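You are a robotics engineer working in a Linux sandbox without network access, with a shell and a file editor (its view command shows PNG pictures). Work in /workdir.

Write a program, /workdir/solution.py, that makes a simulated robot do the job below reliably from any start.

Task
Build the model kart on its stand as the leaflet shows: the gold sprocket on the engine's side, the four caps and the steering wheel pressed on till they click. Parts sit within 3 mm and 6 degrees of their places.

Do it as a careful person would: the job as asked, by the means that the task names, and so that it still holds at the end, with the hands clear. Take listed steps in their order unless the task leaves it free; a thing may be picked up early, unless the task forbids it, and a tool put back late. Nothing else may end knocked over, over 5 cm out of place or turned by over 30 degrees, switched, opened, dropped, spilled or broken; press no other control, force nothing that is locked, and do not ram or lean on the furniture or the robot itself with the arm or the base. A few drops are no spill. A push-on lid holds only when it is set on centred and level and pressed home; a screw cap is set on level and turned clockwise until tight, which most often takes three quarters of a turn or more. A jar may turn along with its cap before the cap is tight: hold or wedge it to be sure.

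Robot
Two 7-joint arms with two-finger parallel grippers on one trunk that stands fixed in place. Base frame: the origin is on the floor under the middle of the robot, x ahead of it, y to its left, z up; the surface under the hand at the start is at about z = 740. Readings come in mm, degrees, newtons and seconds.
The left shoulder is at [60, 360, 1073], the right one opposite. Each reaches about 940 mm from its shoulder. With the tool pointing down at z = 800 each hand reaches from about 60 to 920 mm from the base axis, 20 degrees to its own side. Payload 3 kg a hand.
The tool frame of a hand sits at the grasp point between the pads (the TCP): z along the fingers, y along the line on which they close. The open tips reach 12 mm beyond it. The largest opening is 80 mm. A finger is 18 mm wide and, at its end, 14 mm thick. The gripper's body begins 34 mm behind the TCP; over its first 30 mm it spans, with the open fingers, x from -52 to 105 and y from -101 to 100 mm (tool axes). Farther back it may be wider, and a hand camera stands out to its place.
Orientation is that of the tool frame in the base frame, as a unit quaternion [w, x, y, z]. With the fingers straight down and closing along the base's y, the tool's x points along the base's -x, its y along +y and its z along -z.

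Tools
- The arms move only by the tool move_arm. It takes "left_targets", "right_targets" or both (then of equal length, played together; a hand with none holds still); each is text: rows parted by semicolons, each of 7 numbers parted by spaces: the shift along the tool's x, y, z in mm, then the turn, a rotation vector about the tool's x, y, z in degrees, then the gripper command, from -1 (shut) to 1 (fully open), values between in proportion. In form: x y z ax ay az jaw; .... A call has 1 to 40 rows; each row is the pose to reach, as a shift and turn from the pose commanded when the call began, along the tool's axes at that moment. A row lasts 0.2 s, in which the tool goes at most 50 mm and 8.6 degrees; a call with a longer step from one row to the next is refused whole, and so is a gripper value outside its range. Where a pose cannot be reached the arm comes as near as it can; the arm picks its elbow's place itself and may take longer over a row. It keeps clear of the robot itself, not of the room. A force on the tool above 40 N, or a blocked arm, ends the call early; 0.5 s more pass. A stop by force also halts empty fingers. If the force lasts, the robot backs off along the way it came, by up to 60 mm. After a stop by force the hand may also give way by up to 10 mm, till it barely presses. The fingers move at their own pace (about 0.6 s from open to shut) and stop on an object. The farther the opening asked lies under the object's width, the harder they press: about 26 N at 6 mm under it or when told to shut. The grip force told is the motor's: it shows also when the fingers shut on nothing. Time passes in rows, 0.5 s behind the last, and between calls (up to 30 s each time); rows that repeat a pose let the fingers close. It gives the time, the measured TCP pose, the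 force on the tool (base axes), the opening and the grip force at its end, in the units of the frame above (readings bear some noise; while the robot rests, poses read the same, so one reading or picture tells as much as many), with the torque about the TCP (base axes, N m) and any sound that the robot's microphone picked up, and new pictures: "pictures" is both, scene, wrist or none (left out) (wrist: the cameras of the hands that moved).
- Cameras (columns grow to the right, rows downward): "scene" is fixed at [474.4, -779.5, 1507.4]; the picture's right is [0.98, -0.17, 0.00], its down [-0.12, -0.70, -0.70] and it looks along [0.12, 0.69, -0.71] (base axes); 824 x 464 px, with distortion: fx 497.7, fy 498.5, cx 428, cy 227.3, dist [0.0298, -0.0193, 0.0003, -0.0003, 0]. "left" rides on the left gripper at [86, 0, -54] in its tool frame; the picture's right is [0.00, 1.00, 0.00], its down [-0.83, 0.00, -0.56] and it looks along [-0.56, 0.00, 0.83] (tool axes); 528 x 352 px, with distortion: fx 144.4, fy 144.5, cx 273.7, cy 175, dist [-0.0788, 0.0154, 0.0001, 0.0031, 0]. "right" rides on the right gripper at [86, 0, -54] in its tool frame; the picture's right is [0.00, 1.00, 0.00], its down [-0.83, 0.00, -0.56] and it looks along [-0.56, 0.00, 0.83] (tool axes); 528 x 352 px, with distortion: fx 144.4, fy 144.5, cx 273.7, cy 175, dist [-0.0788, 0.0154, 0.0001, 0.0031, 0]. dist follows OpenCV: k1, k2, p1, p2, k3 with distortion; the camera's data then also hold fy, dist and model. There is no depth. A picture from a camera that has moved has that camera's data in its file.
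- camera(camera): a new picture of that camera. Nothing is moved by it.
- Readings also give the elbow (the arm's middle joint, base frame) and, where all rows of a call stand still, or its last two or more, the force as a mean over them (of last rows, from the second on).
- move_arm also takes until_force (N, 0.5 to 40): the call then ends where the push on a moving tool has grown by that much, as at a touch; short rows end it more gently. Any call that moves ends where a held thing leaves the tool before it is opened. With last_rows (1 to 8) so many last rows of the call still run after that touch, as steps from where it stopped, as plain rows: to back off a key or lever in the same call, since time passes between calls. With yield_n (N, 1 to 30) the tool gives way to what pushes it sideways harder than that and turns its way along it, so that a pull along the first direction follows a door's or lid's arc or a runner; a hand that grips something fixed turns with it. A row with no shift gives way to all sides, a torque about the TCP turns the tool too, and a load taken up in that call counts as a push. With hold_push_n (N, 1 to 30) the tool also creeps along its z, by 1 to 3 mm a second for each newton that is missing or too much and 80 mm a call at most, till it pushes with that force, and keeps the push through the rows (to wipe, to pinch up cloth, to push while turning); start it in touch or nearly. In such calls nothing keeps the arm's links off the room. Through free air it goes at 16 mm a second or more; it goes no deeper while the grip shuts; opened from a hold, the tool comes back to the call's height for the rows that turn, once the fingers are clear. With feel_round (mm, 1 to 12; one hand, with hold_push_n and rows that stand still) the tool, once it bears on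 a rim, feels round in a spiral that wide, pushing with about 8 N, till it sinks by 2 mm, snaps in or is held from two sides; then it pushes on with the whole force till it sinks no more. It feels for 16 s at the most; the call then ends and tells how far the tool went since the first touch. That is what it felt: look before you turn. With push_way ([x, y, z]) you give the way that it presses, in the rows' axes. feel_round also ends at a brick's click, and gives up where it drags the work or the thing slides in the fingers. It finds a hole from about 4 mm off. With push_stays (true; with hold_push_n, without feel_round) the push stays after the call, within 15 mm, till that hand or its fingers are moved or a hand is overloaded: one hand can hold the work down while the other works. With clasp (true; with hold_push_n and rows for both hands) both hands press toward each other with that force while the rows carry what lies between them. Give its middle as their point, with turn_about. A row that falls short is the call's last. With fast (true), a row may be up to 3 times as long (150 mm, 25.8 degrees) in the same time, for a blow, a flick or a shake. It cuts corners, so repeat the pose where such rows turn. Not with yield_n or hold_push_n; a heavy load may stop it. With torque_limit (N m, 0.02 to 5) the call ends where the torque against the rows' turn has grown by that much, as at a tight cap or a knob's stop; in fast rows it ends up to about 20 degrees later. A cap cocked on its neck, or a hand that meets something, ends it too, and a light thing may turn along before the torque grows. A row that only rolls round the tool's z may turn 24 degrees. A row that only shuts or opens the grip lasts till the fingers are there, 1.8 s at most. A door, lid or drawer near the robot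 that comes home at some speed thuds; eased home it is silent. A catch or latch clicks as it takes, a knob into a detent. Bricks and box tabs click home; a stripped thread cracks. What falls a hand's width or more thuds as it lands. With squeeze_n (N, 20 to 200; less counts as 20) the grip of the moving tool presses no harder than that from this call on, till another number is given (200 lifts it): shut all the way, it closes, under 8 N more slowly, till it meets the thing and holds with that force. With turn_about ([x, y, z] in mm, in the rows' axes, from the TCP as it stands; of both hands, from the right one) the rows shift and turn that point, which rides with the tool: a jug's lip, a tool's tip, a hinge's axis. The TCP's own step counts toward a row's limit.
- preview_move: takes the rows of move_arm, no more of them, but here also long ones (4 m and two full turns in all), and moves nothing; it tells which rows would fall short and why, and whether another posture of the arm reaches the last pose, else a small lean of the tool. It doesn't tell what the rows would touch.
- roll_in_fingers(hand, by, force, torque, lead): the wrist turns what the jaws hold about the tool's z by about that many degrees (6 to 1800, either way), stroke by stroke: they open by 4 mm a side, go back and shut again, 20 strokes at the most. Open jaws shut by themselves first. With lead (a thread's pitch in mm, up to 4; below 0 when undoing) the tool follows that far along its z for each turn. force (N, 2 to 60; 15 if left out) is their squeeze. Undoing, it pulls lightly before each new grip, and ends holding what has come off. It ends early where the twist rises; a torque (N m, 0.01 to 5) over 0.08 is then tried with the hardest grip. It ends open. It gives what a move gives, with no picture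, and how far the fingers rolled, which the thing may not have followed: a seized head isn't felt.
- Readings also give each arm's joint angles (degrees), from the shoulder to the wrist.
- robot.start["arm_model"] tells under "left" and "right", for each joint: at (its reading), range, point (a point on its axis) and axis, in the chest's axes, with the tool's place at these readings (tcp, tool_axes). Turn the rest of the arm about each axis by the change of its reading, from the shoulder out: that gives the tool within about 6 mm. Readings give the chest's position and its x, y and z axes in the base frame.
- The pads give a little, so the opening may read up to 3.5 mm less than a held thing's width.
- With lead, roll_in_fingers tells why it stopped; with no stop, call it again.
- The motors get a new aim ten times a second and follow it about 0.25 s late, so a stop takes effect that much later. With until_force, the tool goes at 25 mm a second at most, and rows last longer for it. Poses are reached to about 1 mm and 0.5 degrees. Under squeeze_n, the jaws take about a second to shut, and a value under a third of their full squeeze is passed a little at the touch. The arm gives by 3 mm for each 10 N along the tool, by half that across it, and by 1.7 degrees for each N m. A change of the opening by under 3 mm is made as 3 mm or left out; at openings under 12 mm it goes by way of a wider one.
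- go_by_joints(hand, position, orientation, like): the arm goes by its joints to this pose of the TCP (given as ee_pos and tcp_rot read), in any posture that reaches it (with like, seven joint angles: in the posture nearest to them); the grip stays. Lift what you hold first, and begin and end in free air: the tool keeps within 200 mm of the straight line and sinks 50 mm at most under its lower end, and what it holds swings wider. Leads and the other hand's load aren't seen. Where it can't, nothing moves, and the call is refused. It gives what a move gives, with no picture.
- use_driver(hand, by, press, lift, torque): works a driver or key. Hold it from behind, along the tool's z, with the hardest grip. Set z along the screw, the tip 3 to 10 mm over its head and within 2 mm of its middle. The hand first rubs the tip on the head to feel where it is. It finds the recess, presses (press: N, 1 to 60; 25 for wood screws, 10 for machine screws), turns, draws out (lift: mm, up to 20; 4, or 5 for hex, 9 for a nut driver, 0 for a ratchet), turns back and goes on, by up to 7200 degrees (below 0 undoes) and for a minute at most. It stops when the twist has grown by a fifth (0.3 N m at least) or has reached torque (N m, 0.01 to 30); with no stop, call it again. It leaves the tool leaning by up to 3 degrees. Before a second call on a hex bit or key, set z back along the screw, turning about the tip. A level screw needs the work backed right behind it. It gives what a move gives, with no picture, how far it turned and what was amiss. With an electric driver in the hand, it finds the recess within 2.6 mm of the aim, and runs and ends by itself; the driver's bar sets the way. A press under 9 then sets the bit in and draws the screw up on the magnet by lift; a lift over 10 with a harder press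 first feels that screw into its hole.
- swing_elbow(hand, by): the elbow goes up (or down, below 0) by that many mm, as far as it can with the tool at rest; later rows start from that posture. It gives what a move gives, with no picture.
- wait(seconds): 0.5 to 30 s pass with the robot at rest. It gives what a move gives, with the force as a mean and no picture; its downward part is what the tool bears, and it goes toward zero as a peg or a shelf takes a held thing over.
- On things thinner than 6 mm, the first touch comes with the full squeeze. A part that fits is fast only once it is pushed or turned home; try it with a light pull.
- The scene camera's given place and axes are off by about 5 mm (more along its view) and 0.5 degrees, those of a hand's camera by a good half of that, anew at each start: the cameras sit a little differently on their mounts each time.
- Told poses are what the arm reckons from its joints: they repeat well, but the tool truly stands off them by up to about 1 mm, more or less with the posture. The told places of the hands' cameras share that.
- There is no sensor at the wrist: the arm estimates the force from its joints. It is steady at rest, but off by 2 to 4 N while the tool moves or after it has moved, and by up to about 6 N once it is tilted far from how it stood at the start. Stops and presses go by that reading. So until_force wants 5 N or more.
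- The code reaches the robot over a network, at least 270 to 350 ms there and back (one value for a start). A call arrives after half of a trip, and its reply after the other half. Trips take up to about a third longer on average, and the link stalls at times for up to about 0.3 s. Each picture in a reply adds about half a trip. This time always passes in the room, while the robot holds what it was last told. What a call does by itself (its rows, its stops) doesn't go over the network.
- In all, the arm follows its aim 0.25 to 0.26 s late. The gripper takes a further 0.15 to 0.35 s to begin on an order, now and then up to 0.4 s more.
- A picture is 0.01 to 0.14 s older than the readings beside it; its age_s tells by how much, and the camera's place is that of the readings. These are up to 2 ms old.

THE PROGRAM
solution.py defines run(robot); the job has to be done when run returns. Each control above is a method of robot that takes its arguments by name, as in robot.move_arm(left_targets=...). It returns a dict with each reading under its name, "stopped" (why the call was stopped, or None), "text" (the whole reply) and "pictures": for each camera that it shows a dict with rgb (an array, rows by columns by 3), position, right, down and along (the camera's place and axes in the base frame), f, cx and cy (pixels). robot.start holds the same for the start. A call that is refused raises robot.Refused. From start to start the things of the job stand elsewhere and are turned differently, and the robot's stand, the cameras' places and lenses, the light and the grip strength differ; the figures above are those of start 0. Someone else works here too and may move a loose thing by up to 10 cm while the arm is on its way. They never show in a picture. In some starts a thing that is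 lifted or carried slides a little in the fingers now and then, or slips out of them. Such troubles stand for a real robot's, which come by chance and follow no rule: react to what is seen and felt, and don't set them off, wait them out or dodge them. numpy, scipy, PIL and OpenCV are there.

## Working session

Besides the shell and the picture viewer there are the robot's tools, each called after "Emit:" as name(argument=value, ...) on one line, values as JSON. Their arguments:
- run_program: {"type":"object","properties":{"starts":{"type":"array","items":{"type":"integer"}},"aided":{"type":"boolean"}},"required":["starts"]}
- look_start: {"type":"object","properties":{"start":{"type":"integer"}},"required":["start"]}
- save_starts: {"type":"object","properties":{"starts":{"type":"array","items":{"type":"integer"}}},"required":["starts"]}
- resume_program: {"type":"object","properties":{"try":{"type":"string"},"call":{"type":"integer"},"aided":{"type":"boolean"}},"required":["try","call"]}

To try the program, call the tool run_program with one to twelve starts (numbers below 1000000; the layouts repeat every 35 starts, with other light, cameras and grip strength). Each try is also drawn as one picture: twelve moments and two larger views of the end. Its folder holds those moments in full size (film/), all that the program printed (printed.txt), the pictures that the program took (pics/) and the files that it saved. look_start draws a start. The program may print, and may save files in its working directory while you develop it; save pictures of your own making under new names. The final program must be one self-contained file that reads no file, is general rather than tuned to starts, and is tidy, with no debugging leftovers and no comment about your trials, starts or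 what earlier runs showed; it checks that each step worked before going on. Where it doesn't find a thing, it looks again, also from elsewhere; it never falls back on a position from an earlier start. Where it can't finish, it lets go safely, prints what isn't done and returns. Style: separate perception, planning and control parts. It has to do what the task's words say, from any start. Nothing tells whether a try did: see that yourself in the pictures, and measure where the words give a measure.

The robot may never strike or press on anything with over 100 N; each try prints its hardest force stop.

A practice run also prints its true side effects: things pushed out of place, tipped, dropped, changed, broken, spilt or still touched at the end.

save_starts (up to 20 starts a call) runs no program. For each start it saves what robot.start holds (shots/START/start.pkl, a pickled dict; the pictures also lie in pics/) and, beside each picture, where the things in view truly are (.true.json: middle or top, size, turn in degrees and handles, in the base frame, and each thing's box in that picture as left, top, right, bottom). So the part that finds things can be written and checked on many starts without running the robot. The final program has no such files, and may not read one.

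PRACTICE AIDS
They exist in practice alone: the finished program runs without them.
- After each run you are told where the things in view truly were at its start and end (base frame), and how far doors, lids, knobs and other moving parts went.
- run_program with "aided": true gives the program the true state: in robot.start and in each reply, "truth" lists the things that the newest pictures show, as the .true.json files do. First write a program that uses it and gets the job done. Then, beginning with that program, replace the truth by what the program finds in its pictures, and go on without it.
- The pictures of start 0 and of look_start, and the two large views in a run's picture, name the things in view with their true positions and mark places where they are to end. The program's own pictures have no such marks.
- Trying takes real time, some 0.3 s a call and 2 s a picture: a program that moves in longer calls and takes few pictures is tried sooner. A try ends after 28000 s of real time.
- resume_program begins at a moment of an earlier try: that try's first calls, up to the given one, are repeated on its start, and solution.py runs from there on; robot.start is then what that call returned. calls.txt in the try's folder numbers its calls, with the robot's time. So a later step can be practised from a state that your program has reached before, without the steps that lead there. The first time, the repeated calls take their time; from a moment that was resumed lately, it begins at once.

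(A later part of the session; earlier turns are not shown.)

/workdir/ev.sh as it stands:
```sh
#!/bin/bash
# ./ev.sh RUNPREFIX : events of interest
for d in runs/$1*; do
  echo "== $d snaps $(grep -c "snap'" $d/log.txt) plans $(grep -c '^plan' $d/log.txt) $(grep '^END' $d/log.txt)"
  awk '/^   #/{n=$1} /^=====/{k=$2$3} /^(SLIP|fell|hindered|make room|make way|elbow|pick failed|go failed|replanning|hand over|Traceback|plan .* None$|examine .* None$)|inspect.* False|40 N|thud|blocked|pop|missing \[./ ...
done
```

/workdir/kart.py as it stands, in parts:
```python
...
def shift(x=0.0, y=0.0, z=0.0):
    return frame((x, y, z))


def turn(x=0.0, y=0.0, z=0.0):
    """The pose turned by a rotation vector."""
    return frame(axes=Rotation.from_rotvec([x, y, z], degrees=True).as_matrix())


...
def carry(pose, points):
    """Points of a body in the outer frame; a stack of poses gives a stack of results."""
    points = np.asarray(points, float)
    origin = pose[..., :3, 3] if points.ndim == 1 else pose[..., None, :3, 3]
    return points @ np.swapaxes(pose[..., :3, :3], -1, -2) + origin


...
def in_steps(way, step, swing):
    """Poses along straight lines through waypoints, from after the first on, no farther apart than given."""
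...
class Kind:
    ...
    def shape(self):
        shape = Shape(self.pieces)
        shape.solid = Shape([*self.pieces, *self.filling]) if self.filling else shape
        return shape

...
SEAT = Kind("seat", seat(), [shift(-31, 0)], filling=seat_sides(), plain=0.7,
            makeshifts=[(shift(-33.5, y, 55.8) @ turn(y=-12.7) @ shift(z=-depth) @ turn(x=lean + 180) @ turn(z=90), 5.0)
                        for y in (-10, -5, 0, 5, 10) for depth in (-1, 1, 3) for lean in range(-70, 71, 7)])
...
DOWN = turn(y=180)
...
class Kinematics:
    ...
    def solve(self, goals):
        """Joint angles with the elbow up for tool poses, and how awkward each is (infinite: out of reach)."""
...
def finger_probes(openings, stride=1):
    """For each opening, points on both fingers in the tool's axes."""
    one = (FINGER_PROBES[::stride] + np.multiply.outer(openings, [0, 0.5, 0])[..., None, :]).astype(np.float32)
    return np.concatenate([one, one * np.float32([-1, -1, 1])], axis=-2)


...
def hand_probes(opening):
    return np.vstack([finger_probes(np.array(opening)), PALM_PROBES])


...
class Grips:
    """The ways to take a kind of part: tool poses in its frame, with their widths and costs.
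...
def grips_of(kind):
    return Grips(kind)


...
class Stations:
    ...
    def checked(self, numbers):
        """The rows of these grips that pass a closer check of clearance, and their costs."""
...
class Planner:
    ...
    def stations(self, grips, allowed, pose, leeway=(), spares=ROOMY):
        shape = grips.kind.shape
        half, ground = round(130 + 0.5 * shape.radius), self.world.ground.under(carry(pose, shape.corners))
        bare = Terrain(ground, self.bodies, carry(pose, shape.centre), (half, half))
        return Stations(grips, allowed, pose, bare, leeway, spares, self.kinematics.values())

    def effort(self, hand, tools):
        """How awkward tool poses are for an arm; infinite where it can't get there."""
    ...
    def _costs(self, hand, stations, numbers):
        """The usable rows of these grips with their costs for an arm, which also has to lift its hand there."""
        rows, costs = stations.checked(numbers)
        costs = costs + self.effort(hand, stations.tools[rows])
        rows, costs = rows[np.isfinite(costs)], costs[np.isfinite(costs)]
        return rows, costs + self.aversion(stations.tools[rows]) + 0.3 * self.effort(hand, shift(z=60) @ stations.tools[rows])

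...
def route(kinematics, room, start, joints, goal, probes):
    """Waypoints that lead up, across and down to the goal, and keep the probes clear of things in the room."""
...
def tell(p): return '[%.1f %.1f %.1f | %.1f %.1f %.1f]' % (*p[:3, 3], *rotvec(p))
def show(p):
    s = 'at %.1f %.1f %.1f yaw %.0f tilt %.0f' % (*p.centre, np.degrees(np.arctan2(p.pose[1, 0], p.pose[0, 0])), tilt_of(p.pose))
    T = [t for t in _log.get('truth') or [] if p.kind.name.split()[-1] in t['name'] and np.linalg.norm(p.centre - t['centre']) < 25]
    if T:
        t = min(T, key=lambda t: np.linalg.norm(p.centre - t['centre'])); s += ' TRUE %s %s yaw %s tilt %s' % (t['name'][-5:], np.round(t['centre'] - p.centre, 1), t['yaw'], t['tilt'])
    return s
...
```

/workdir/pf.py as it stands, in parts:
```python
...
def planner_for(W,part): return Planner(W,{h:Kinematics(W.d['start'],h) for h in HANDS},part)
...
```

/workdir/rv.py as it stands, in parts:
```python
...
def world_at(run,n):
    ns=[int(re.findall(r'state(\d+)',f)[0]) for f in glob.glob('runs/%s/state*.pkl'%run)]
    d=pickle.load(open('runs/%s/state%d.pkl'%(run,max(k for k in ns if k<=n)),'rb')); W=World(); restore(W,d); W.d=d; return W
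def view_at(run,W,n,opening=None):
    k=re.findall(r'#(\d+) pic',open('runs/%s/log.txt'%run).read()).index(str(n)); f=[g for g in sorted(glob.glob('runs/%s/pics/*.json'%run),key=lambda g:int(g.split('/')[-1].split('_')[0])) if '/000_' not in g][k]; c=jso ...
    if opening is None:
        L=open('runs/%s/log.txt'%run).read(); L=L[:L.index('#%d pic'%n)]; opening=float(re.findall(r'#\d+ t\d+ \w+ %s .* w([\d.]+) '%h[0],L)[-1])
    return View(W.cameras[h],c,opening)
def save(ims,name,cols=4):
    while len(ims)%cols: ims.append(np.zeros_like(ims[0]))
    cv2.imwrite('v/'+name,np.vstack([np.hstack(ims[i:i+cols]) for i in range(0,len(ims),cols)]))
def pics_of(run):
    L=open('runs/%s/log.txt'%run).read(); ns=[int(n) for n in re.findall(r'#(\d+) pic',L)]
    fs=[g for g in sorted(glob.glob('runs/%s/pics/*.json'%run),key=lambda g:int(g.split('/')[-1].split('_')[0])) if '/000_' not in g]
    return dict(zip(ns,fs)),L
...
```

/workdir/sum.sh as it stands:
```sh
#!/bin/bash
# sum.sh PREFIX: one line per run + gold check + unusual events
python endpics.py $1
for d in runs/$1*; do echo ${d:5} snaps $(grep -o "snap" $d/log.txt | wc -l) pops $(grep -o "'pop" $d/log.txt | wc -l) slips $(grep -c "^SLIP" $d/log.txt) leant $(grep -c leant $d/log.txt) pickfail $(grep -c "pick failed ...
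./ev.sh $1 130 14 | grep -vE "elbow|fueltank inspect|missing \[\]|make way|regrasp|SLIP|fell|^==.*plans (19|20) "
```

Emit:
run_program(starts=[213,214,215,216,217,218,219,220,221], aided=true)

```text
start 213: the program ran to its end; ended at 1133 s after 544 calls; force stops 0; side effects: none; picture: runs/042_start213/film.png
truly, at the start (base frame, mm): kart rear axle middle [643.0, 185.0, 770.0], turned -90.0 degrees; kart front wheel middle [691.0, -338.0, 768.0], turned -10.0 degrees; side pod middle [456.0, 68.0, 761.0], turned -90.0 degrees; kart front wheel middle [716.0, -140.0, 768.0], turned 170.0 degrees; side pod middle [455.0, -108.0, 761.0], turned -90.0 degrees; kart seat middle [727.0, 119.0, 779.0], turned 168.0 degrees; kart engine middle [604.0, 316.0, 772.0], turned -12.0 degrees; kart radiator middle [460.0, 298.0, 775.0], turned -56.0 degrees; kart silencer middle [527.0, 415.0, 756.0], turned -86.0 degrees; steering column middle [628.0, -327.0, 776.0], turned 100.0 degrees; kart fuel tank middle [737.0, -303.0, 766.0], turned -91.0 degrees; number panel middle [661.0, -200.0, 777.0], turned 139.0 degrees; nose cone middle [521.0, -433.0, 761.0], turned 165.0 degrees; kart rear bumper middle [645.0, 365.0, 764.0], turned -90.0 degrees; axle cap middle [517.0, 257.0, 756.0], turned -119.0 degrees; kingpin cap middle [611.0, -220.0, 756.0], turned 150.0 degrees
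truly, at the end (base frame, mm): kart rear axle middle [596.0, 64.0, 781.0], turned -90.0 degrees; kart front wheel middle [533.0, -97.0, 779.0], turned 91.0 degrees; side pod middle [522.0, -13.0, 779.0], turned 90.0 degrees; kart front wheel middle [657.0, -97.0, 779.0], turned -90.0 degrees; side pod middle [668.0, -13.0, 779.0], turned -90.0 degrees; kart seat middle [596.0, 20.0, 797.0], turned -90.0 degrees; kart engine middle [556.0, 19.0, 790.0], turned -90.0 degrees; kart radiator middle [637.0, 17.0, 793.0], turned 90.0 degrees; kart silencer middle [596.0, 94.0, 784.0], turned 90.0 degrees; steering column middle [595.0, -37.0, 794.0], turned -89.0 degrees; kart fuel tank middle [595.0, -70.0, 784.0], turned -90.0 degrees; number panel middle [595.0, -103.0, 795.0], turned -90.0 degrees; nose cone middle [595.0, -141.0, 779.0], turned -90.0 degrees; kart rear bumper middle [596.0, 117.0, 782.0], turned 90.0 degrees; axle cap middle [641.0, 64.0, 792.0], turned -90.0 degrees; kingpin cap middle [547.0, -96.0, 793.0], turned -91.0 degrees
The kart is built.

start 214: the program ran to its end; ended at 1293 s after 618 calls; force stops 0; side effects: none; picture: runs/042_start214/film.png
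truly, at the start (base frame, mm): kart rear axle middle [793.0, 135.0, 770.0], turned -90.0 degrees; kart front wheel middle [850.0, -285.0, 769.0], turned -90.0 degrees; side pod middle [548.0, -7.0, 753.0], turned 90.0 degrees; kart front wheel middle [847.0, -227.0, 768.0], turned -103.0 degrees; side pod middle [605.0, -158.0, 761.0], turned -90.0 degrees; kart seat middle [932.0, 210.0, 773.0], turned -104.0 degrees; kart engine middle [829.0, 259.0, 772.0], turned 162.0 degrees; kart radiator middle [787.0, 386.0, 753.0], turned 173.0 degrees; kart silencer middle [733.0, 255.0, 766.0], turned -12.0 degrees; steering column middle [781.0, -336.0, 776.0], turned -70.0 degrees; kart fuel tank middle [884.0, -362.0, 766.0], turned 94.0 degrees; number panel middle [715.0, -333.0, 777.0], turned 86.0 degrees; nose cone middle [784.0, -520.0, 752.0], turned 61.0 degrees; kart rear bumper middle [795.0, 315.0, 764.0], turned -90.0 degrees; axle cap middle [583.0, 132.0, 756.0], turned 79.0 degrees; kingpin cap middle [807.0, -277.0, 756.0], turned 102.0 degrees
truly, at the end (base frame, mm): kart rear axle middle [745.0, 14.0, 781.0], turned -90.0 degrees; kart front wheel middle [808.0, -146.0, 779.0], turned -90.0 degrees; side pod middle [672.0, -64.0, 779.0], turned 90.0 degrees; kart front wheel middle [684.0, -146.0, 779.0], turned 90.0 degrees; side pod middle [819.0, -63.0, 779.0], turned -90.0 degrees; kart seat middle [984.0, 234.0, 769.0], turned -115.0 degrees; kart engine middle [706.0, -31.0, 790.0], turned -90.0 degrees; kart radiator middle [787.0, -32.0, 793.0], turned 91.0 degrees; kart silencer middle [745.0, 44.0, 784.0], turned -90.0 degrees; steering column middle [746.0, -87.0, 794.0], turned -90.0 degrees; kart fuel tank middle [746.0, -119.0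, 784.0], turned 90.0 degrees; number panel middle [746.0, -153.0, 795.0], turned -90.0 degrees; nose cone middle [746.0, -191.0, 779.0], turned -90.0 degrees; kart rear bumper middle [745.0, 68.0, 782.0], turned -90.0 degrees; axle cap middle [699.0, 15.0, 792.0], turned -90.0 degrees; kingpin cap middle [794.0, -146.0, 793.0], turned 88.0 degrees
Not fitted: seat

start 215: the program ran to its end; ended at 1102 s after 560 calls; force stops 0; side effects: none; picture: runs/042_start215/film.png
truly, at the start (base frame, mm): kart rear axle middle [693.0, 135.0, 770.0], turned -90.0 degrees; kart front wheel middle [740.0, -249.0, 768.0], turned -111.0 degrees; side pod middle [506.0, 18.0, 761.0], turned -90.0 degrees; kart front wheel middle [663.0, -285.0, 769.0], turned -90.0 degrees; side pod middle [775.0, -157.0, 761.0], turned 106.0 degrees; kart seat middle [761.0, 227.0, 779.0], turned -90.0 degrees; kart engine middle [705.0, 203.0, 772.0], turned 73.0 degrees; kart radiator middle [825.0, 271.0, 765.0], turned -4.0 degrees; kart silencer middle [580.0, 208.0, 766.0], turned -32.0 degrees; steering column middle [700.0, -418.0, 776.0], turned 36.0 degrees; kart fuel tank middle [761.0, -365.0, 766.0], turned -90.0 degrees; number panel middle [599.0, -395.0, 777.0], turned -2.0 degrees; nose cone middle [711.0, -525.0, 752.0], turned -117.0 degrees; kart rear bumper middle [641.0, 332.0, 764.0], turned 69.0 degrees; axle cap middle [468.0, 120.0, 752.0], turned 161.0 degrees; kingpin cap middle [635.0, -332.0, 756.0], turned 62.0 degrees
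truly, at the end (base frame, mm): kart rear axle middle [644.0, 15.0, 781.0], turned -90.0 degrees; kart front wheel middle [706.0, -146.0, 779.0], turned -90.0 degrees; side pod middle [572.0, -63.0, 779.0], turned 90.0 degrees; kart front wheel middle [583.0, -146.0, 779.0], turned 90.0 degrees; side pod middle [718.0, -63.0, 779.0], turned -90.0 degrees; kart seat middle [645.0, -30.0, 797.0], turned -90.0 degrees; kart engine middle [605.0, -32.0, 790.0], turned -91.0 degrees; kart radiator middle [686.0, -32.0, 793.0], turned 90.0 degrees; kart silencer middle [645.0, 44.0, 784.0], turned 90.0 degrees; steering column middle [645.0, -87.0, 794.0], turned -90.0 degrees; kart fuel tank middle [645.0, -119.0, 784.0], turned -90.0 degrees; number panel middle [645.0, -153.0, 795.0], turned -90.0 degrees; nose cone middle [644.0, -191.0, 779.0], turned -90.0 degrees; kart rear bumper middle [646.0, 68.0, 782.0], turned -90.0 degrees; axle cap middle [599.0, 15.0, 792.0], turned 90.0 degrees; kingpin cap middle [693.0, -146.0, 793.0], turned 76.0 degrees
The kart is built.

start 216: the program ran to its end; ended at 1260 s after 624 calls; force stops 0; side effects: none; picture: runs/042_start216/film.png
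truly, at the start (base frame, mm): kart rear axle middle [693.0, 185.0, 770.0], turned -90.0 degrees; kart front wheel middle [788.0, -201.0, 768.0], turned 144.0 degrees; side pod middle [506.0, 68.0, 761.0], turned -90.0 degrees; kart front wheel middle [705.0, -272.0, 768.0], turned 13.0 degrees; side pod middle [505.0, -108.0, 761.0], turned -90.0 degrees; kart seat middle [794.0, 274.0, 779.0], turned 96.0 degrees; kart engine middle [643.0, 258.0, 772.0], turned 92.0 degrees; kart radiator middle [761.0, 451.0, 747.0], turned -63.0 degrees; kart silencer middle [447.0, 387.0, 748.0], turned 153.0 degrees; steering column middle [706.0, -350.0, 776.0], turned 126.0 degrees; kart fuel tank middle [665.0, -172.0, 766.0], turned -61.0 degrees; number panel middle [609.0, -281.0, 777.0], turned 166.0 degrees; nose cone middle [713.0, -459.0, 758.0], turned -26.0 degrees; kart rear bumper middle [619.0, 415.0, 760.0], turned 59.0 degrees; axle cap middle [476.0, 313.0, 755.0], turned 151.0 degrees; kingpin cap middle [584.0, -345.0, 756.0], turned 36.0 degrees
truly, at the end (base frame, mm): kart rear axle middle [645.0, 65.0, 781.0], turned -90.0 degrees; kart front wheel middle [706.0, -97.0, 779.0], turned -90.0 degrees; side pod middle [572.0, -13.0, 779.0], turned 90.0 degrees; kart front wheel middle [583.0, -96.0, 779.0], turned 90.0 degrees; side pod middle [719.0, -13.0, 779.0], turned -90.0 degrees; kart seat middle [645.0, 20.0, 797.0], turned -90.0 degrees; kart engine middle [605.0, 19.0, 790.0], turned -90.0 degrees; kart radiator middle [686.0, 17.0, 793.0], turned -90.0 degrees; kart silencer middle [645.0, 94.0, 784.0], turned -90.0 degrees; steering column middle [645.0, -36.0, 794.0], turned -90.0 degrees; kart fuel tank middle [645.0, -69.0, 784.0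], turned -91.0 degrees; number panel middle [645.0, -103.0, 795.0], turned -90.0 degrees; nose cone middle [644.0, -141.0, 779.0], turned -90.0 degrees; kart rear bumper middle [646.0, 118.0, 782.0], turned -90.0 degrees; axle cap middle [599.0, 65.0, 792.0], turned 90.0 degrees; kingpin cap middle [693.0, -96.0, 793.0], turned -158.0 degrees
The kart is built.

start 217: the program ran to its end; ended at 1145 s after 541 calls; force stops 0; side effects: none; picture: runs/042_start217/film.png
truly, at the start (base frame, mm): kart rear axle middle [693.0, 185.0, 770.0], turned -90.0 degrees; kart front wheel middle [775.0, -265.0, 768.0], turned -145.0 degrees; side pod middle [464.0, 215.0, 753.0], turned -82.0 degrees; kart front wheel middle [689.0, -250.0, 768.0], turned -158.0 degrees; side pod middle [505.0, -108.0, 761.0], turned -90.0 degrees; kart seat middle [838.0, 288.0, 769.0], turned 25.0 degrees; kart engine middle [662.0, 325.0, 772.0], turned -160.0 degrees; kart radiator middle [770.0, 397.0, 775.0], turned 175.0 degrees; kart silencer middle [666.0, 417.0, 756.0], turned 126.0 degrees; steering column middle [691.0, -348.0, 776.0], turned -161.0 degrees; kart fuel tank middle [615.0, -341.0, 766.0], turned 121.0 degrees; number panel middle [608.0, -284.0, 777.0], turned -23.0 degrees; nose cone middle [628.0, -464.0, 757.0], turned 14.0 degrees; kart rear bumper middle [595.0, 352.0, 764.0], turned -2.0 degrees; axle cap middle [483.0, 394.0, 756.0], turned -18.0 degrees; kingpin cap middle [733.0, -139.0, 756.0], turned -121.0 degrees
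truly, at the end (base frame, mm): kart rear axle middle [645.0, 64.0, 781.0], turned -90.0 degrees; kart front wheel middle [583.0, -96.0, 779.0], turned 90.0 degrees; side pod middle [572.0, -14.0, 779.0], turned 90.0 degrees; kart front wheel middle [707.0, -97.0, 779.0], turned -90.0 degrees; side pod middle [719.0, -14.0, 779.0], turned -90.0 degrees; kart seat middle [646.0, 19.0, 797.0], turned -90.0 degrees; kart engine middle [606.0, 18.0, 790.0], turned -90.0 degrees; kart radiator middle [686.0, 17.0, 793.0], turned -90.0 degrees; kart silencer middle [645.0, 93.0, 784.0], turned 90.0 degrees; steering column middle [645.0, -37.0, 794.0], turned -90.0 degrees; kart fuel tank middle [645.0, -70.0, 784.0], turned -90.0 degrees; number panel middle [645.0, -103.0, 795.0], turned -90.0 degrees; nose cone middle [645.0, -141.0, 779.0], turned -90.0 degrees; kart rear bumper middle [646.0, 117.0, 782.0], turned 90.0 degrees; axle cap middle [691.0, 64.0, 792.0], turned -91.0 degrees; kingpin cap middle [597.0, -97.0, 793.0], turned 74.0 degrees
The kart is built.

start 218: the program ran to its end; ended at 1187 s after 571 calls; force stops 0; side effects: none; picture: runs/042_start218/film.png
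truly, at the start (base frame, mm): kart rear axle middle [793.0, 85.0, 770.0], turned -90.0 degrees; kart front wheel middle [850.0, -335.0, 769.0], turned -90.0 degrees; side pod middle [567.0, 131.0, 753.0], turned -98.0 degrees; kart front wheel middle [874.0, -262.0, 768.0], turned -122.0 degrees; side pod middle [605.0, -208.0, 761.0], turned -90.0 degrees; kart seat middle [861.0, 177.0, 779.0], turned -90.0 degrees; kart engine middle [771.0, 149.0, 772.0], turned 86.0 degrees; kart radiator middle [655.0, 331.0, 747.0], turned -100.0 degrees; kart silencer middle [690.0, 203.0, 766.0], turned 141.0 degrees; steering column middle [817.0, -410.0, 776.0], turned 60.0 degrees; kart fuel tank middle [869.0, -399.0, 766.0], turned 171.0 degrees; number panel middle [733.0, -419.0, 777.0], turned -29.0 degrees; nose cone middle [722.0, -555.0, 759.0], turned 29.0 degrees; kart rear bumper middle [768.0, 297.0, 764.0], turned 73.0 degrees; axle cap middle [563.0, -174.0, 747.0], turned -93.0 degrees; kingpin cap middle [808.0, -268.0, 756.0], turned -49.0 degrees
truly, at the end (base frame, mm): kart rear axle middle [746.0, -36.0, 781.0], turned -90.0 degrees; kart front wheel middle [683.0, -197.0, 779.0], turned 90.0 degrees; side pod middle [672.0, -114.0, 779.0], turned 90.0 degrees; kart front wheel middle [807.0, -197.0, 779.0], turned -90.0 degrees; side pod middle [818.0, -114.0, 779.0], turned -90.0 degrees; kart seat middle [745.0, -81.0, 797.0], turned -90.0 degrees; kart engine middle [705.0, -81.0, 790.0], turned -91.0 degrees; kart radiator middle [786.0, -83.0, 793.0], turned 89.0 degrees; kart silencer middle [745.0, -6.0, 784.0], turned -90.0 degrees; steering column middle [745.0, -137.0, 794.0], turned -90.0 degrees; kart fuel tank middle [745.0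, -170.0, 784.0], turned -91.0 degrees; number panel middle [745.0, -204.0, 795.0], turned -90.0 degrees; nose cone middle [745.0, -241.0, 779.0], turned -90.0 degrees; kart rear bumper middle [745.0, 17.0, 782.0], turned -90.0 degrees; axle cap middle [791.0, -36.0, 792.0], turned 90.0 degrees; kingpin cap middle [793.0, -197.0, 793.0], turned 61.0 degrees
The kart is built.

start 219: the program ran to its end; ended at 1177 s after 585 calls; force stops 0; side effects: none; picture: runs/042_start219/film.png
truly, at the start (base frame, mm): kart rear axle middle [593.0, 85.0, 770.0], turned -90.0 degrees; kart front wheel middle [650.0, -335.0, 769.0], turned -90.0 degrees; side pod middle [405.0, -32.0, 761.0], turned -90.0 degrees; kart front wheel middle [563.0, -335.0, 769.0], turned -90.0 degrees; side pod middle [405.0, -208.0, 761.0], turned -90.0 degrees; kart seat middle [691.0, 20.0, 779.0], turned 157.0 degrees; kart engine middle [551.0, 199.0, 772.0], turned -69.0 degrees; kart radiator middle [392.0, 162.0, 775.0], turned -4.0 degrees; kart silencer middle [509.0, 176.0, 766.0], turned 0.0 degrees; steering column middle [593.0, -449.0, 776.0], turned 95.0 degrees; kart fuel tank middle [646.0, -417.0, 766.0], turned 52.0 degrees; number panel middle [495.0, -452.0, 777.0], turned 178.0 degrees; nose cone middle [540.0, -564.0, 752.0], turned -96.0 degrees; kart rear bumper middle [553.0, 257.0, 764.0], turned -91.0 degrees; axle cap middle [362.0, -117.0, 747.0], turned -57.0 degrees; kingpin cap middle [643.0, -253.0, 756.0], turned -74.0 degrees
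truly, at the end (base frame, mm): kart rear axle middle [545.0, -35.0, 781.0], turned -90.0 degrees; kart front wheel middle [607.0, -197.0, 779.0], turned -90.0 degrees; side pod middle [472.0, -114.0, 779.0], turned 90.0 degrees; kart front wheel middle [484.0, -197.0, 779.0], turned 90.0 degrees; side pod middle [619.0, -113.0, 779.0], turned -90.0 degrees; kart seat middle [545.0, -81.0, 797.0], turned -90.0 degrees; kart engine middle [506.0, -82.0, 790.0], turned -89.0 degrees; kart radiator middle [586.0, -83.0, 793.0], turned 89.0 degrees; kart silencer middle [545.0, -6.0, 784.0], turned -90.0 degrees; steering column middle [545.0, -137.0, 794.0], turned -89.0 degrees; kart fuel tank middle [546.0, -170.0, 784.0], turned 90.0 degrees; number panel middle [546.0, -203.0, 795.0], turned -89.0 degrees; nose cone middle [545.0, -241.0, 779.0], turned -90.0 degrees; kart rear bumper middle [545.0, 17.0, 782.0], turned 90.0 degrees; axle cap middle [591.0, -36.0, 792.0], turned -90.0 degrees; kingpin cap middle [594.0, -197.0, 793.0], turned 102.0 degrees
The kart is built.

start 220: the program ran to its end; ended at 1075 s after 559 calls; force stops 0; side effects: none; picture: runs/042_start220/film.png
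truly, at the start (base frame, mm): kart rear axle middle [666.0, 215.0, 770.0], turned 0.0 degrees; kart front wheel middle [632.0, -209.0, 768.0], turned 90.0 degrees; side pod middle [406.0, 118.0, 761.0], turned -90.0 degrees; kart front wheel middle [563.0, -185.0, 769.0], turned -90.0 degrees; side pod middle [405.0, -58.0, 761.0], turned -90.0 degrees; kart seat middle [753.0, 333.0, 769.0], turned 28.0 degrees; kart engine middle [542.0, 324.0, 772.0], turned 72.0 degrees; kart radiator middle [763.0, 418.0, 747.0], turned -12.0 degrees; kart silencer middle [390.0, 423.0, 766.0], turned 107.0 degrees; steering column middle [585.0, -265.0, 776.0], turned -90.0 degrees; kart fuel tank middle [653.0, -148.0, 766.0], turned -66.0 degrees; number panel middle [483.0, -296.0, 777.0], turned 44.0 degrees; nose cone middle [631.0, -414.0, 757.0], turned -33.0 degrees; kart rear bumper middle [588.0, 444.0, 764.0], turned 86.0 degrees; axle cap middle [397.0, 322.0, 756.0], turned 53.0 degrees; kingpin cap middle [531.0, -277.0, 756.0], turned 129.0 degrees
truly, at the end (base frame, mm): kart rear axle middle [545.0, 115.0, 781.0], turned -90.0 degrees; kart front wheel middle [483.0, -46.0, 779.0], turned 90.0 degrees; side pod middle [471.0, 37.0, 779.0], turned 90.0 degrees; kart front wheel middle [606.0, -46.0, 779.0], turned -90.0 degrees; side pod middle [618.0, 37.0, 779.0], turned -90.0 degrees; kart seat middle [545.0, 70.0, 797.0], turned -90.0 degrees; kart engine middle [505.0, 69.0, 790.0], turned -91.0 degrees; kart radiator middle [586.0, 68.0, 793.0], turned 90.0 degrees; kart silencer middle [545.0, 144.0, 784.0], turned -90.0 degrees; steering column middle [544.0, 14.0, 794.0], turned -90.0 degrees; kart fuel tank middle [545.0, -19.0, 784.0],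 turned -91.0 degrees; number panel middle [544.0, -52.0, 795.0], turned -90.0 degrees; nose cone middle [545.0, -91.0, 779.0], turned -90.0 degrees; kart rear bumper middle [545.0, 168.0, 782.0], turned 90.0 degrees; axle cap middle [499.0, 115.0, 792.0], turned 90.0 degrees; kingpin cap middle [593.0, -46.0, 793.0], turned 141.0 degrees
The kart is built.

start 221: the program ran to its end; ended at 1224 s after 604 calls; force stops 0; side effects: none; picture: runs/042_start221/film.png
truly, at the start (base frame, mm): kart rear axle middle [823.0, 206.0, 760.0], turned 170.0 degrees; kart front wheel middle [738.0, -116.0, 768.0], turned 56.0 degrees; side pod middle [456.0, 168.0, 761.0], turned -90.0 degrees; kart front wheel middle [672.0, -109.0, 768.0], turned 75.0 degrees; side pod middle [456.0, -8.0, 761.0], turned -90.0 degrees; kart seat middle [638.0, 268.0, 779.0], turned -179.0 degrees; kart engine middle [637.0, 339.0, 772.0], turned 21.0 degrees; kart radiator middle [442.0, 392.0, 775.0], turned 42.0 degrees; kart silencer middle [575.0, 375.0, 766.0], turned -15.0 degrees; steering column middle [663.0, -216.0, 776.0], turned 139.0 degrees; kart fuel tank middle [732.0, -198.0, 766.0], turned -31.0 degrees; number panel middle [531.0, -193.0, 777.0], turned -126.0 degrees; nose cone middle [635.0, -323.0, 761.0], turned 13.0 degrees; kart rear bumper middle [674.0, 495.0, 764.0], turned -19.0 degrees; axle cap middle [475.0, 517.0, 747.0], turned -123.0 degrees; kingpin cap middle [529.0, -128.0, 756.0], turned -90.0 degrees
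truly, at the end (base frame, mm): kart rear axle middle [595.0, 164.0, 781.0], turned 90.0 degrees; kart front wheel middle [657.0, 4.0, 779.0], turned -90.0 degrees; side pod middle [522.0, 86.0, 779.0], turned 90.0 degrees; kart front wheel middle [534.0, 3.0, 779.0], turned 90.0 degrees; side pod middle [668.0, 87.0, 779.0], turned -90.0 degrees; kart seat middle [595.0, 120.0, 797.0], turned -90.0 degrees; kart engine middle [555.0, 119.0, 790.0], turned -90.0 degrees; kart radiator middle [636.0, 118.0, 793.0], turned -90.0 degrees; kart silencer middle [595.0, 193.0, 784.0], turned 91.0 degrees; steering column middle [595.0, 63.0, 794.0], turned -89.0 degrees; kart fuel tank middle [596.0, 31.0, 784.0], turned -90.0 degrees; number panel middle [596.0, -3.0, 795.0], turned -90.0 degrees; nose cone middle [595.0, -41.0, 779.0], turned -90.0 degrees; kart rear bumper middle [594.0, 217.0, 782.0], turned 90.0 degrees; axle cap middle [641.0, 165.0, 792.0], turned -90.0 degrees; kingpin cap middle [548.0, 3.0, 793.0], turned 60.0 degrees
The kart is built.
```

```bash
cd /workdir && export OMP_NUM_THREADS=1 OPENBLAS_NUM_THREADS=1 && ./sum.sh 042 2>&1 | cut -c1-200 | head -10; awk '/===== seat/{f=1} /===== radiator/{f=0} f' runs/042_start214/log.txt | grep -v "settle" | cut -c1-190 | head -70
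```

```text
gold pixels [engine side, radiator side] 213:[546   0] 214:[475   0] 215:[336   0] 216:[374   0] 217:[142   0] 218:[234   0] 219:[418   0] 220:[513   0] 221:[665   0]
042_start213 snaps 5 pops 0 slips 3 leant 0 pickfail 0 plans 21 40N 0
042_start214 snaps 5 pops 0 slips 0 leant 0 pickfail 0 plans 24 40N 0
042_start215 snaps 5 pops 0 slips 0 leant 0 pickfail 0 plans 22 40N 0
042_start216 snaps 5 pops 0 slips 5 leant 0 pickfail 0 plans 25 40N 0
042_start217 snaps 5 pops 0 slips 1 leant 0 pickfail 0 plans 21 40N 0
042_start218 snaps 5 pops 0 slips 2 leant 0 pickfail 0 plans 22 40N 0
042_start219 snaps 5 pops 0 slips 2 leant 0 pickfail 0 plans 23 40N 0
042_start220 snaps 5 pops 0 slips 2 leant 0 pickfail 0 plans 22 40N 0
042_start221 snaps 5 pops 0 slips 0 leant 0 pickfail 0 plans 22 40N 0
===== seat
   #268 t534 move r 14r  -> [431.2, -499.6, 1049.7] F[-0.7, 0.8, -0.5] w25.7  
   #269 t541 move l 27r  -> [881.1, 270.9, 829.4] F[0.7, 0.1, -0.4] w80.0  
   #270 pic l
   #271 t543 move l 4r  -> [880.2, 152.7, 834.0] F[-0.4, 0.5, -1.0] w80.0  
   #272 pic l
examine seat (1.61, array([1.2, 1.7]), 'at 933.5 209.8 773.4 yaw -103 tilt 18 TRUE  seat [-0.5  0.2 -0.4] yaw -104.0 tilt 18')
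   #273 t550 move l 26r  -> [928.2, 156.8, 855.1] F[-0.5, 2.1, -0.8] w80.0  
   #274 pic l
   #275 t552 move l 4r  -> [931.3, 275.1, 845.8] F[2.5, 0.0, -0.7] w80.0  
   #276 pic l
examine seat (1.03, array([0.3, 0.6]), 'at 933.3 209.9 773.1 yaw -104 tilt 18')
plan seat ('left', False, False, 9.6, 5.0, 27.0, 19.0, '[939.7 240.8 800.7 | 153.4 -5.4 50.4]', '[-33.7 -10.0 56.8 | -90.6 -102.0 -61.9]')
   #277 t564 move l 29r  -> [939.5, 240.1, 825.2] F[0.0, 1.7, 0.4] w26.9  
   #278 pic l
confirm [0.1 0.1 0.0 | 0.0 0.3 0.2] 0.02 [-0.0 0.0 -0.0 | 0.2 0.0 -0.1] 0.52 at 933.3 210.0 773.1 yaw -104 tilt 18
elbow left [   7.   75.    2.   46.   34.   24. -205.] [ -13.   83.   43.   46.  -34.   24. -176.] [385.1, 379.2, 1051.1]
   #279 t567 swin l 1r {'hand': 'left', 'by': 300} -> [939.3, 239.2, 826.0] F[0.2, 1.3, -1.8] w26.9  {'left hand out of reach, approached as far as the arm can': 'row 1'}
      now [  -8.   78.   30.   48.  -12.   21. -185.] [386.8, 363.0, 1065.9]
   #280 t569 move l 6r  -> [869.5, 274.3, 811.1] F[2.1, 1.2, -0.1] w80.0  
   #281 pic l
   #282 t572 move l 5r  -> [867.1, 154.1, 820.8] F[0.9, 0.7, 1.1] w80.0  
   #283 pic l
examine seat (1.79, array([56.8, 21.3]), 'at 984.7 233.7 768.8 yaw -116 tilt 0 TRUE  seat [-0.7  0.3  0.2] yaw -115.0 tilt 0')
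   #284 t574 move l 3r  -> [919.0, 178.3, 814.9] F[0.1, 0.8, -0.1] w80.0  
   #285 pic l
   #286 t576 move l 4r  -> [920.4, 296.7, 808.1] F[0.7, -0.2, 0.7] w80.0  
   #287 pic l
examine seat (1.7, array([0.2, 0.1]), 'at 984.7 233.9 768.9 yaw -116 tilt 0 TRUE  seat [-0.7  0.1  0.1] yaw -115.0 tilt 0')
plan seat None
===== seat
   #589 t1185 move r 30r  -> [433.4, -500.6, 1050.3] F[-0.4, 0.7, -0.1] w80.0  
   #590 t1192 move l 27r  -> [920.7, 296.8, 807.5] F[1.2, -2.5, -0.8] w80.0  
   #591 pic l
   #592 t1194 move l 4r  -> [918.6, 177.7, 815.8] F[-0.7, -0.6, -0.5] w80.0  
   #593 pic l
examine seat (1.67, array([0.1, 0.1]), 'at 984.8 234.0 768.9 yaw -116 tilt 0 TRUE  seat [-0.8  0.   0.1] yaw -115.0 tilt 0')
plan seat None
   #594 t1211 move l 26r  -> [430.5, 499.7, 1048.8] F[0.0, -1.2, -0.5] w80.0  
   #595 t1215 move r 14r  -> [816.0, -184.4, 879.9] F[-0.6, -0.6, 1.0] w80.0  
   #596 pic r
   #597 t1217 move r 5r  -> [738.5, -50.5, 881.2] F[-1.1, -0.7, -0.5] w80.0  
   #598 pic r
   #599 t1224 move r 25r  -> [755.4, -79.5, 881.0] F[-1.1, 0.2, -0.3] w80.0  
   #600 pic r
   #601 t1226 move r 5r  -> [678.5, 54.0, 882.3] F[-0.2, -0.3, -0.7] w80.0  
   #602 pic r
chassis [0.7 -2.0 -0.2 | 0.0 0.1 0.3] 0.55 4113
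inspect radiator 4 [0.2 0.2 1.2 | 0.2 -0.3 -0.5] 0.88 True at 785.9 -32.1 794.4 yaw -90 tilt 0 TRUE iator [ 1.1  0.1 -1.4] yaw 91.0 tilt 0
inspect engine 4 [-0.0 0.3 1.0 | 0.4 -0.3 1.3] 0.87 True at 705.0 -31.0 792.5 yaw -89 tilt 0 TRUE ngine [ 1.  -0.  -2.5] yaw -90.0 tilt 0
inspect fuel tank 4 [-0.1 -0.1 -0.2 | 0.3 0.1 -0.7] 0.91 True at 744.8 -119.0 782.6 yaw -91 tilt 0 TRUE  tank [ 1.2 -0.   1.4] yaw 90.0 tilt 0
inspect silencer 4 [0.1 -0.4 0.3 | 0.3 0.4 -0.4] 0.9 True at 744.0 43.8 783.4 yaw -90 tilt 0 TRUE encer [1.  0.2 0.6] yaw -90.0 tilt 0
inspect nose cone 4 [-0.3 -0.1 0.5 | 0.0 0.1 -0.1] 1.4 True at 745.0 -190.5 778.7 yaw -90 tilt 0 TRUE  cone [ 1.  -0.5  0.3] yaw -90.0 tilt 0
inspect number panel 4 [0.4 -0.2 0.6 | -0.0 0.0 0.3] 0.88 True at 744.9 -153.2 794.1 yaw -90 tilt 0 TRUE panel [1.1 0.2 0.9] yaw -90.0 tilt 0
inspect rear bumper 4 [0.4 -0.4 0.7 | 0.2 -1.2 -0.1] 1.3 True at 744.0 67.8 781.3 yaw -90 tilt 1 TRUE umper [1.  0.2 0.7] yaw -90.0 tilt 0
inspect side pod 4 [-0.3 -0.4 0.9 | -0.8 -0.0 0.2] 1.47 True at 818.0 -62.5 778.8 yaw -90 tilt 1 TRUE e pod [ 1.  -0.5  0.2] yaw -90.0 tilt 0
inspect side pod 4 [0.1 -0.4 0.8 | -0.8 0.1 0.1] 1.47 True at 671.6 -63.1 779.1 yaw 90 tilt 1 TRUE e pod [ 0.4 -0.9 -0.1] yaw 90.0 tilt 0
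===== seat
   #603 t1238 move r 30r  -> [431.7, -500.7, 1050.8] F[-0.6, 1.0, 0.3] w80.0  
   #604 t1244 move l 26r  -> [920.9, 296.6, 807.3] F[0.8, 0.7, -0.4] w80.0  
   #605 pic l
   #606 t1247 move l 4r  -> [918.6, 177.8, 815.8] F[0.2, 0.3, 1.8] w80.0  
   #607 pic l
examine seat (1.71, array([0.5, 0. ]), 'at 984.4 234.2 768.7 yaw -116 tilt 0 TRUE  seat [-0.4 -0.2  0.3] yaw -115.0 tilt 0')
plan seat None
   #608 t1264 move l 26r  -> [431.4, 501.4, 1049.5] F[2.1, 0.0, 0.3] w80.0  
   #609 t1268 move r 14r  -> [815.7, -184.0, 879.0] F[-0.8, 0.1, -0.1] w80.0  
   #610 pic r
   #611 t1270 move r 5r  -> [738.9, -51.7, 881.5] F[-0.8, 0.5, 0.4] w80.0  
   #612 pic r
```

```bash
cd /workdir && export OMP_NUM_THREADS=1 OPENBLAS_NUM_THREADS=1 && cat src/60_reach.py; cat > t7.py <<'E'
from pf import *
import kart
W=world_at('042_start214',588)
part=[p for p in W.loose if p.kind is SEAT][0]; print(show(part),tell(W.leaflet))
pl=planner_for(W,part); K=pl.kinematics['left']
for lean in (0,20,40,55,65,75,85):
    xs=np.arange(850,1150,5.); T=np.array([shift(x,234,795)@turn(z=-8)@turn(y=-lean)@DOWN@turn(z=r) for r in (0,180) for x in xs]); c=pl.effort('left',T).reshape(2,-1); c2=K.solve(T)[1].reshape(2,-1)
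    print(lean,[xs[np.isfinite(r)].max(initial=0) for r in c],[xs[np.isfinite(r)].max(initial=0) for r in c2], T[0][:3,2].round(2))
for lim in (-0.55,-0.3,-0.1):
    kart.from_above=lambda grips,twins:(twins[:, 2, :3] @ grips.tools[:, :3, 2].T < lim) & (np.abs(twins[:, 2, :3] @ grips.tools[:, :3, 1].T) < 0.52)
    for g in (grips_of(SEAT),Grips(SEAT,part.pose)):
        src=pl.stations(g,True,part.pose); rows,c=pl._costs('left',src,np.arange(len(g.tools))); r0,c0=src.checked(np.arange(len(g.tools))); e=pl.effort('left',src.tools[r0])
        print(lim,len(src.grips),len(r0),np.isfinite(e).sum(),np.isfinite(c).sum())
E
python t7.py
```

```text
# ======================================================================================
# Planning: what an arm can reach
# ======================================================================================

HANDS = ("left", "right")
SIDE = {"left": 1, "right": -1}
DOWN = turn(y=180)
STRAIGHT_ELBOW = 30


class Kinematics:
    """The joints of one arm."""

    def __init__(self, start, hand):
        model = start["arm_model"][hand]
        chest = frame(start["chest position"], np.transpose(start["chest axes"]))
        self.at = np.array(model["at"])
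        self.low, self.high = np.transpose(model["range"])
        self.points = carry(chest, model["point"])
        self.axes = unit(model["axis"]) @ chest[:3, :3].T
        self.tool = chest @ frame(model["tcp"], Rotation.from_matrix(np.transpose(model["tool_axes"])).as_matrix())
        self.shoulder = self.points[0]
        self.wrist = carry(inverse(self.tool), self.points[5])
        self.span = np.linalg.norm(self.wrists(np.where(np.arange(7) == 3, STRAIGHT_ELBOW, self.at)[None]) - self.shoulder)

    def may_reach(self, goals):
        """Which tool poses aren't plainly too far away."""
        sights = goals[:, :3, 3] + self.wrist[2] * goals[:, :3, 2] - self.shoulder
        along = dot(sights, goals[:, :3, 2])
        aside = np.linalg.norm(np.cross(sights, goals[:, :3, 2]), axis=1) - np.linalg.norm(self.wrist[:2])
        return np.hypot(along, aside) < self.span

    def forward(self, joints):
        """Tool poses for rows of joint angles, and their change with each joint (per degree)."""
        poses = np.tile(np.eye(4), (len(joints), 1, 1))
        axes, points = [], []
        for k in range(7):
            axes.append(poses[:, :3, :3] @ self.axes[k])
            points.append(poses[:, :3, :3] @ self.points[k] + poses[:, :3, 3])
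            poses = poses @ turns_about(np.outer(joints[:, k] - self.at[k], self.axes[k]), self.points[k])
        poses = poses @ self.tool
        axes, levers = np.stack(axes, axis=2), poses[:, :3, 3, None] - np.stack(points, axis=2)
        return poses, np.concatenate([np.radians(np.cross(axes, levers, axis=1)), axes], axis=1)

    def solve(self, goals):
        """Joint angles with the elbow up for tool poses, and how awkward each is (infinite: out of reach)."""
        goals = np.asarray(goals)
        wrists = goals[:, :3, 3] - 200 * goals[:, :3, 2] - self.shoulder
        joints = np.tile([0.0, 20, 0, 110, 0, 50, -45], (len(goals), 1))
        joints[:, 0] = np.degrees(np.arctan2(wrists[:, 1], wrists[:, 0])) * self.axes[0, 2]
        poses, slopes = self.forward(joints)
        spin = np.transpose(poses[:, :3, :3], (0, 2, 1)) @ goals[:, :3, :3]
        twist = np.arctan2(spin[:, 1, 0] - spin[:, 0, 1], spin[:, 0, 0] + spin[:, 1, 1])
        joints[:, 6] += np.degrees(twist) * np.sign(dot(slopes[:, 3:, 6], poses[:, :3, 2]))
        scale, stiff = np.array([1, 1, 1, 5, 5, 5.0]), np.array([1, 1, 0.15, 1, 1, 1, 1])
        for _ in range(24):
            joints = np.clip(joints, self.low + 5, self.high - 5)
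            poses, slopes = self.forward(joints)
            askew = np.degrees(np.cross(poses[:, :3, :3], goals[:, :3, :3], axis=1).sum(2) / 2)
            miss = np.c_[goals[:, :3, 3] - poses[:, :3, 3], askew]
            slopes = slopes * scale[:, None] * stiff
            across = np.transpose(slopes, (0, 2, 1))
            step = (across @ np.linalg.solve(slopes @ across + 0.3 * np.eye(6), (miss * scale)[..., None]))[..., 0]
            joints = joints + step * stiff / np.maximum(1, np.abs(step).max(1, keepdims=True) / 20)
        slack = np.minimum(joints - self.low, self.high - joints)
        slack[:, 3] = np.minimum(slack[:, 3], 1.2 * (joints[:, 3] - STRAIGHT_ELBOW))
        awkward = (np.maximum(0, 1 - slack / 35) ** 2).sum(1) + (joints[:, 2] / 60) ** 2
        reached = (np.abs(poses - goals)[:, :3] @ [150, 150, 150, 1]).max(1) < 2
        reached &= slack.min(1) > 3
        return joints, np.where(reached, awkward, np.inf)

    def eased(self, tool, joints):
        """The tool pose, rolled so that the last joint is well off its ends."""
        roll = np.clip(joints[6], self.low[6] + 40, self.high[6] - 40) - joints[6]
        return tool @ turn(z=roll * np.sign(self.axes[6] @ self.tool[:3, 2]))

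    def wrists(self, joints):
        """Where the middle of the wrist is for rows of joint angles."""
        poses = np.tile(np.eye(4), (len(joints), 1, 1))
        for k in range(4):
            poses = poses @ turns_about(np.outer(joints[:, k] - self.at[k], self.axes[k]), self.points[k])
        return carry(poses, self.points[5])


at 984.7 233.9 768.9 yaw -116 tilt 0 [984.2 -186.1 739.9 | 0.0 0.0 1.0]
0 [850.0, 850.0] [850.0, 850.0] [ 0. -0. -1.]
20 [910.0, 910.0] [910.0, 910.0] [ 0.34 -0.05 -0.94]
40 [945.0, 945.0] [945.0, 945.0] [ 0.64 -0.09 -0.77]
55 [950.0, 950.0] [950.0, 950.0] [ 0.81 -0.11 -0.57]
65 [0.0, 0.0] [940.0, 940.0] [ 0.9  -0.13 -0.42]
75 [0.0, 0.0] [0.0, 0.0] [ 0.96 -0.13 -0.26]
85 [0.0, 0.0] [0.0, 0.0] [ 0.99 -0.14 -0.09]
-0.55 0 0 0 0
-0.55 0 0 0 0
-0.3 0 0 0 0
-0.3 0 0 0 0
-0.1 0 0 0 0
-0.1 0 0 0 0
```

```bash
cd /workdir && export OMP_NUM_THREADS=1 OPENBLAS_NUM_THREADS=1 && ls runs/042_start214 | head -30; grep -n "^ *27[5-8]\b" runs/042_start214/calls.txt | cut -c1-400; cat > t8.py <<'E'
from pf import *
run='042_start214'
W=world_at(run,276)
part=[p for p in W.loose if p.kind is SEAT][0]; print(show(part))
a,b=view_at(run,W,276),view_at(run,W,278)
pl=planner_for(W,None); K=pl.kinematics['left']
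j=K.solve([a.tool])[0][0]; print(tell(a.tool),j.round()); print(tell(b.tool),K.solve([b.tool])[0][0].round())
probes=np.vstack([hand_probes(80.),finger_probes(np.array(27.))])
way=route(K,pl.room,a.tool,j,b.tool,probes)
for w in way: print(tell(w))
S=np.array(in_steps([a.tool,*way],42,7.5)); J,aw=K.solve(S); sk=carry(part.pose,SEAT.shape.skin); tr=cKDTree(sk)
for s,jj,w in zip(S,J,aw): print(s[:3,3].round(),s[:3,2].round(2),jj.round(),round(w,1),round(tr.query(carry(s,probes))[0].min()))
save([cv2.imread(pics_of(run)[0][n][:-4]+'png') for n in (276,278,281)],'a.png',3)
E
python t8.py
```

```text
calls.txt
film
film.png
log.txt
pics
printed.txt
solution.py
state110.pkl
state184.pkl
state204.pkl
state225.pkl
state246.pkl
state267.pkl
state315.pkl
state337.pkl
state358.pkl
state384.pkl
state408.pkl
state431.pkl
state451.pkl
state473.pkl
state494.pkl
state518.pkl
state580.pkl
state66.pkl
state88.pkl
275:275 552.0 s move_arm
276:276 552.3 s camera
277:277 564.5 s move_arm
278:278 564.9 s camera
at 932.3 209.5 773.2 yaw -105 tilt 18
[931.4 275.7 846.1 | 0.2 150.3 -6.6] [ 5. 69.  0. 52.  4. 29.  2.]
[939.5 240.6 826.3 | 153.1 -5.5 50.4] [   7.   75.    2.   46.   34.   24. -205.]
[931.4 275.7 855.2 | 0.2 150.3 -6.6]
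[935.5 258.2 855.2 | 106.5 101.8 18.4]
[939.5 240.6 855.2 | 153.1 -5.5 50.4]
[939.5 240.6 826.3 | 153.1 -5.5 50.4]
[931. 276. 855.] [ 0.49 -0.08 -0.87] [ 5. 68.  0. 53.  4. 29.  2.] 0.1 40
[932. 274. 855.] [ 0.5  -0.09 -0.86] [ 5. 68.  0. 53.  5. 28. -5.] 0.0 39
[932. 273. 855.] [ 0.51 -0.1  -0.85] [  5.  68.   0.  54.   5.  27. -13.] 0.0 37
[932. 272. 855.] [ 0.52 -0.1  -0.85] [  6.  67.   0.  54.   6.  27. -21.] 0.0 36
[933. 270. 855.] [ 0.52 -0.11 -0.84] [  6.  67.   0.  55.   8.  26. -28.] 0.0 35
[933. 269. 855.] [ 0.53 -0.12 -0.84] [  6.  67.   0.  55.   9.  25. -37.] 0.0 34
[933. 268. 855.] [ 0.53 -0.13 -0.84] [  6.  68.   0.  55.  10.  25. -45.] 0.0 33
[934. 266. 855.] [ 0.54 -0.15 -0.83] [  6.  68.   0.  55.  12.  25. -53.] 0.0 33
[934. 265. 855.] [ 0.54 -0.16 -0.83] [  6.  68.   1.  55.  13.  25. -61.] 0.0 33
[934. 264. 855.] [ 0.54 -0.17 -0.83] [  6.  68.   1.  54.  15.  25. -69.] 0.0 33
[935. 262. 855.] [ 0.54 -0.18 -0.82] [  6.  68.   1.  54.  16.  25. -78.] 0.0 33
[935. 261. 855.] [ 0.53 -0.19 -0.82] [  6.  68.   1.  53.  17.  26. -86.] 0.1 32
[935. 260. 855.] [ 0.53 -0.21 -0.82] [  6.  69.   1.  53.  18.  26. -94.] 0.1 32
[935. 258. 855.] [ 0.52 -0.22 -0.82] [   6.   69.    1.   52.   19.   27. -101.] 0.1 32
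[936. 257. 855.] [ 0.53 -0.22 -0.82] [   6.   69.    1.   52.   20.   26. -109.] 0.1 31
[936. 255. 855.] [ 0.54 -0.23 -0.81] [   6.   69.    1.   53.   21.   25. -117.] 0.1 31
[936. 254. 855.] [ 0.55 -0.23 -0.8 ] [   6.   69.    1.   53.   22.   25. -124.] 0.1 30
[937. 253. 855.] [ 0.56 -0.24 -0.8 ] [   6.   69.    1.   53.   23.   24. -132.] 0.1 30
[937. 251. 855.] [ 0.56 -0.24 -0.79] [   6.   69.    1.   53.   24.   23. -140.] 0.1 30
[937. 250. 855.] [ 0.57 -0.25 -0.78] [   6.   69.    1.   53.   26.   23. -148.] 0.1 30
[938. 249. 855.] [ 0.57 -0.26 -0.78] [   7.   69.    1.   53.   27.   23. -157.] 0.1 31
[938. 247. 855.] [ 0.57 -0.27 -0.77] [   7.   69.    1.   53.   28.   23. -165.] 0.1 31
[938. 246. 855.] [ 0.57 -0.28 -0.77] [   7.   69.    1.   52.   30.   23. -173.] 0.1 32
[939. 245. 855.] [ 0.57 -0.29 -0.77] [   7.   70.    1.   52.   31.   23. -181.] 0.1 33
[939. 243. 855.] [ 0.57 -0.3  -0.76] [   7.   70.    1.   52.   32.   24. -189.] 0.3 34
[939. 242. 855.] [ 0.57 -0.31 -0.76] [   7.   70.    1.   51.   33.   24. -197.] 0.5 36
[940. 241. 855.] [ 0.57 -0.33 -0.76] [   7.   70.    1.   50.   34.   25. -204.] 0.9 37
[940. 241. 826.] [ 0.57 -0.33 -0.76] [   7.   75.    2.   46.   34.   24. -205.] 1.1 12
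```

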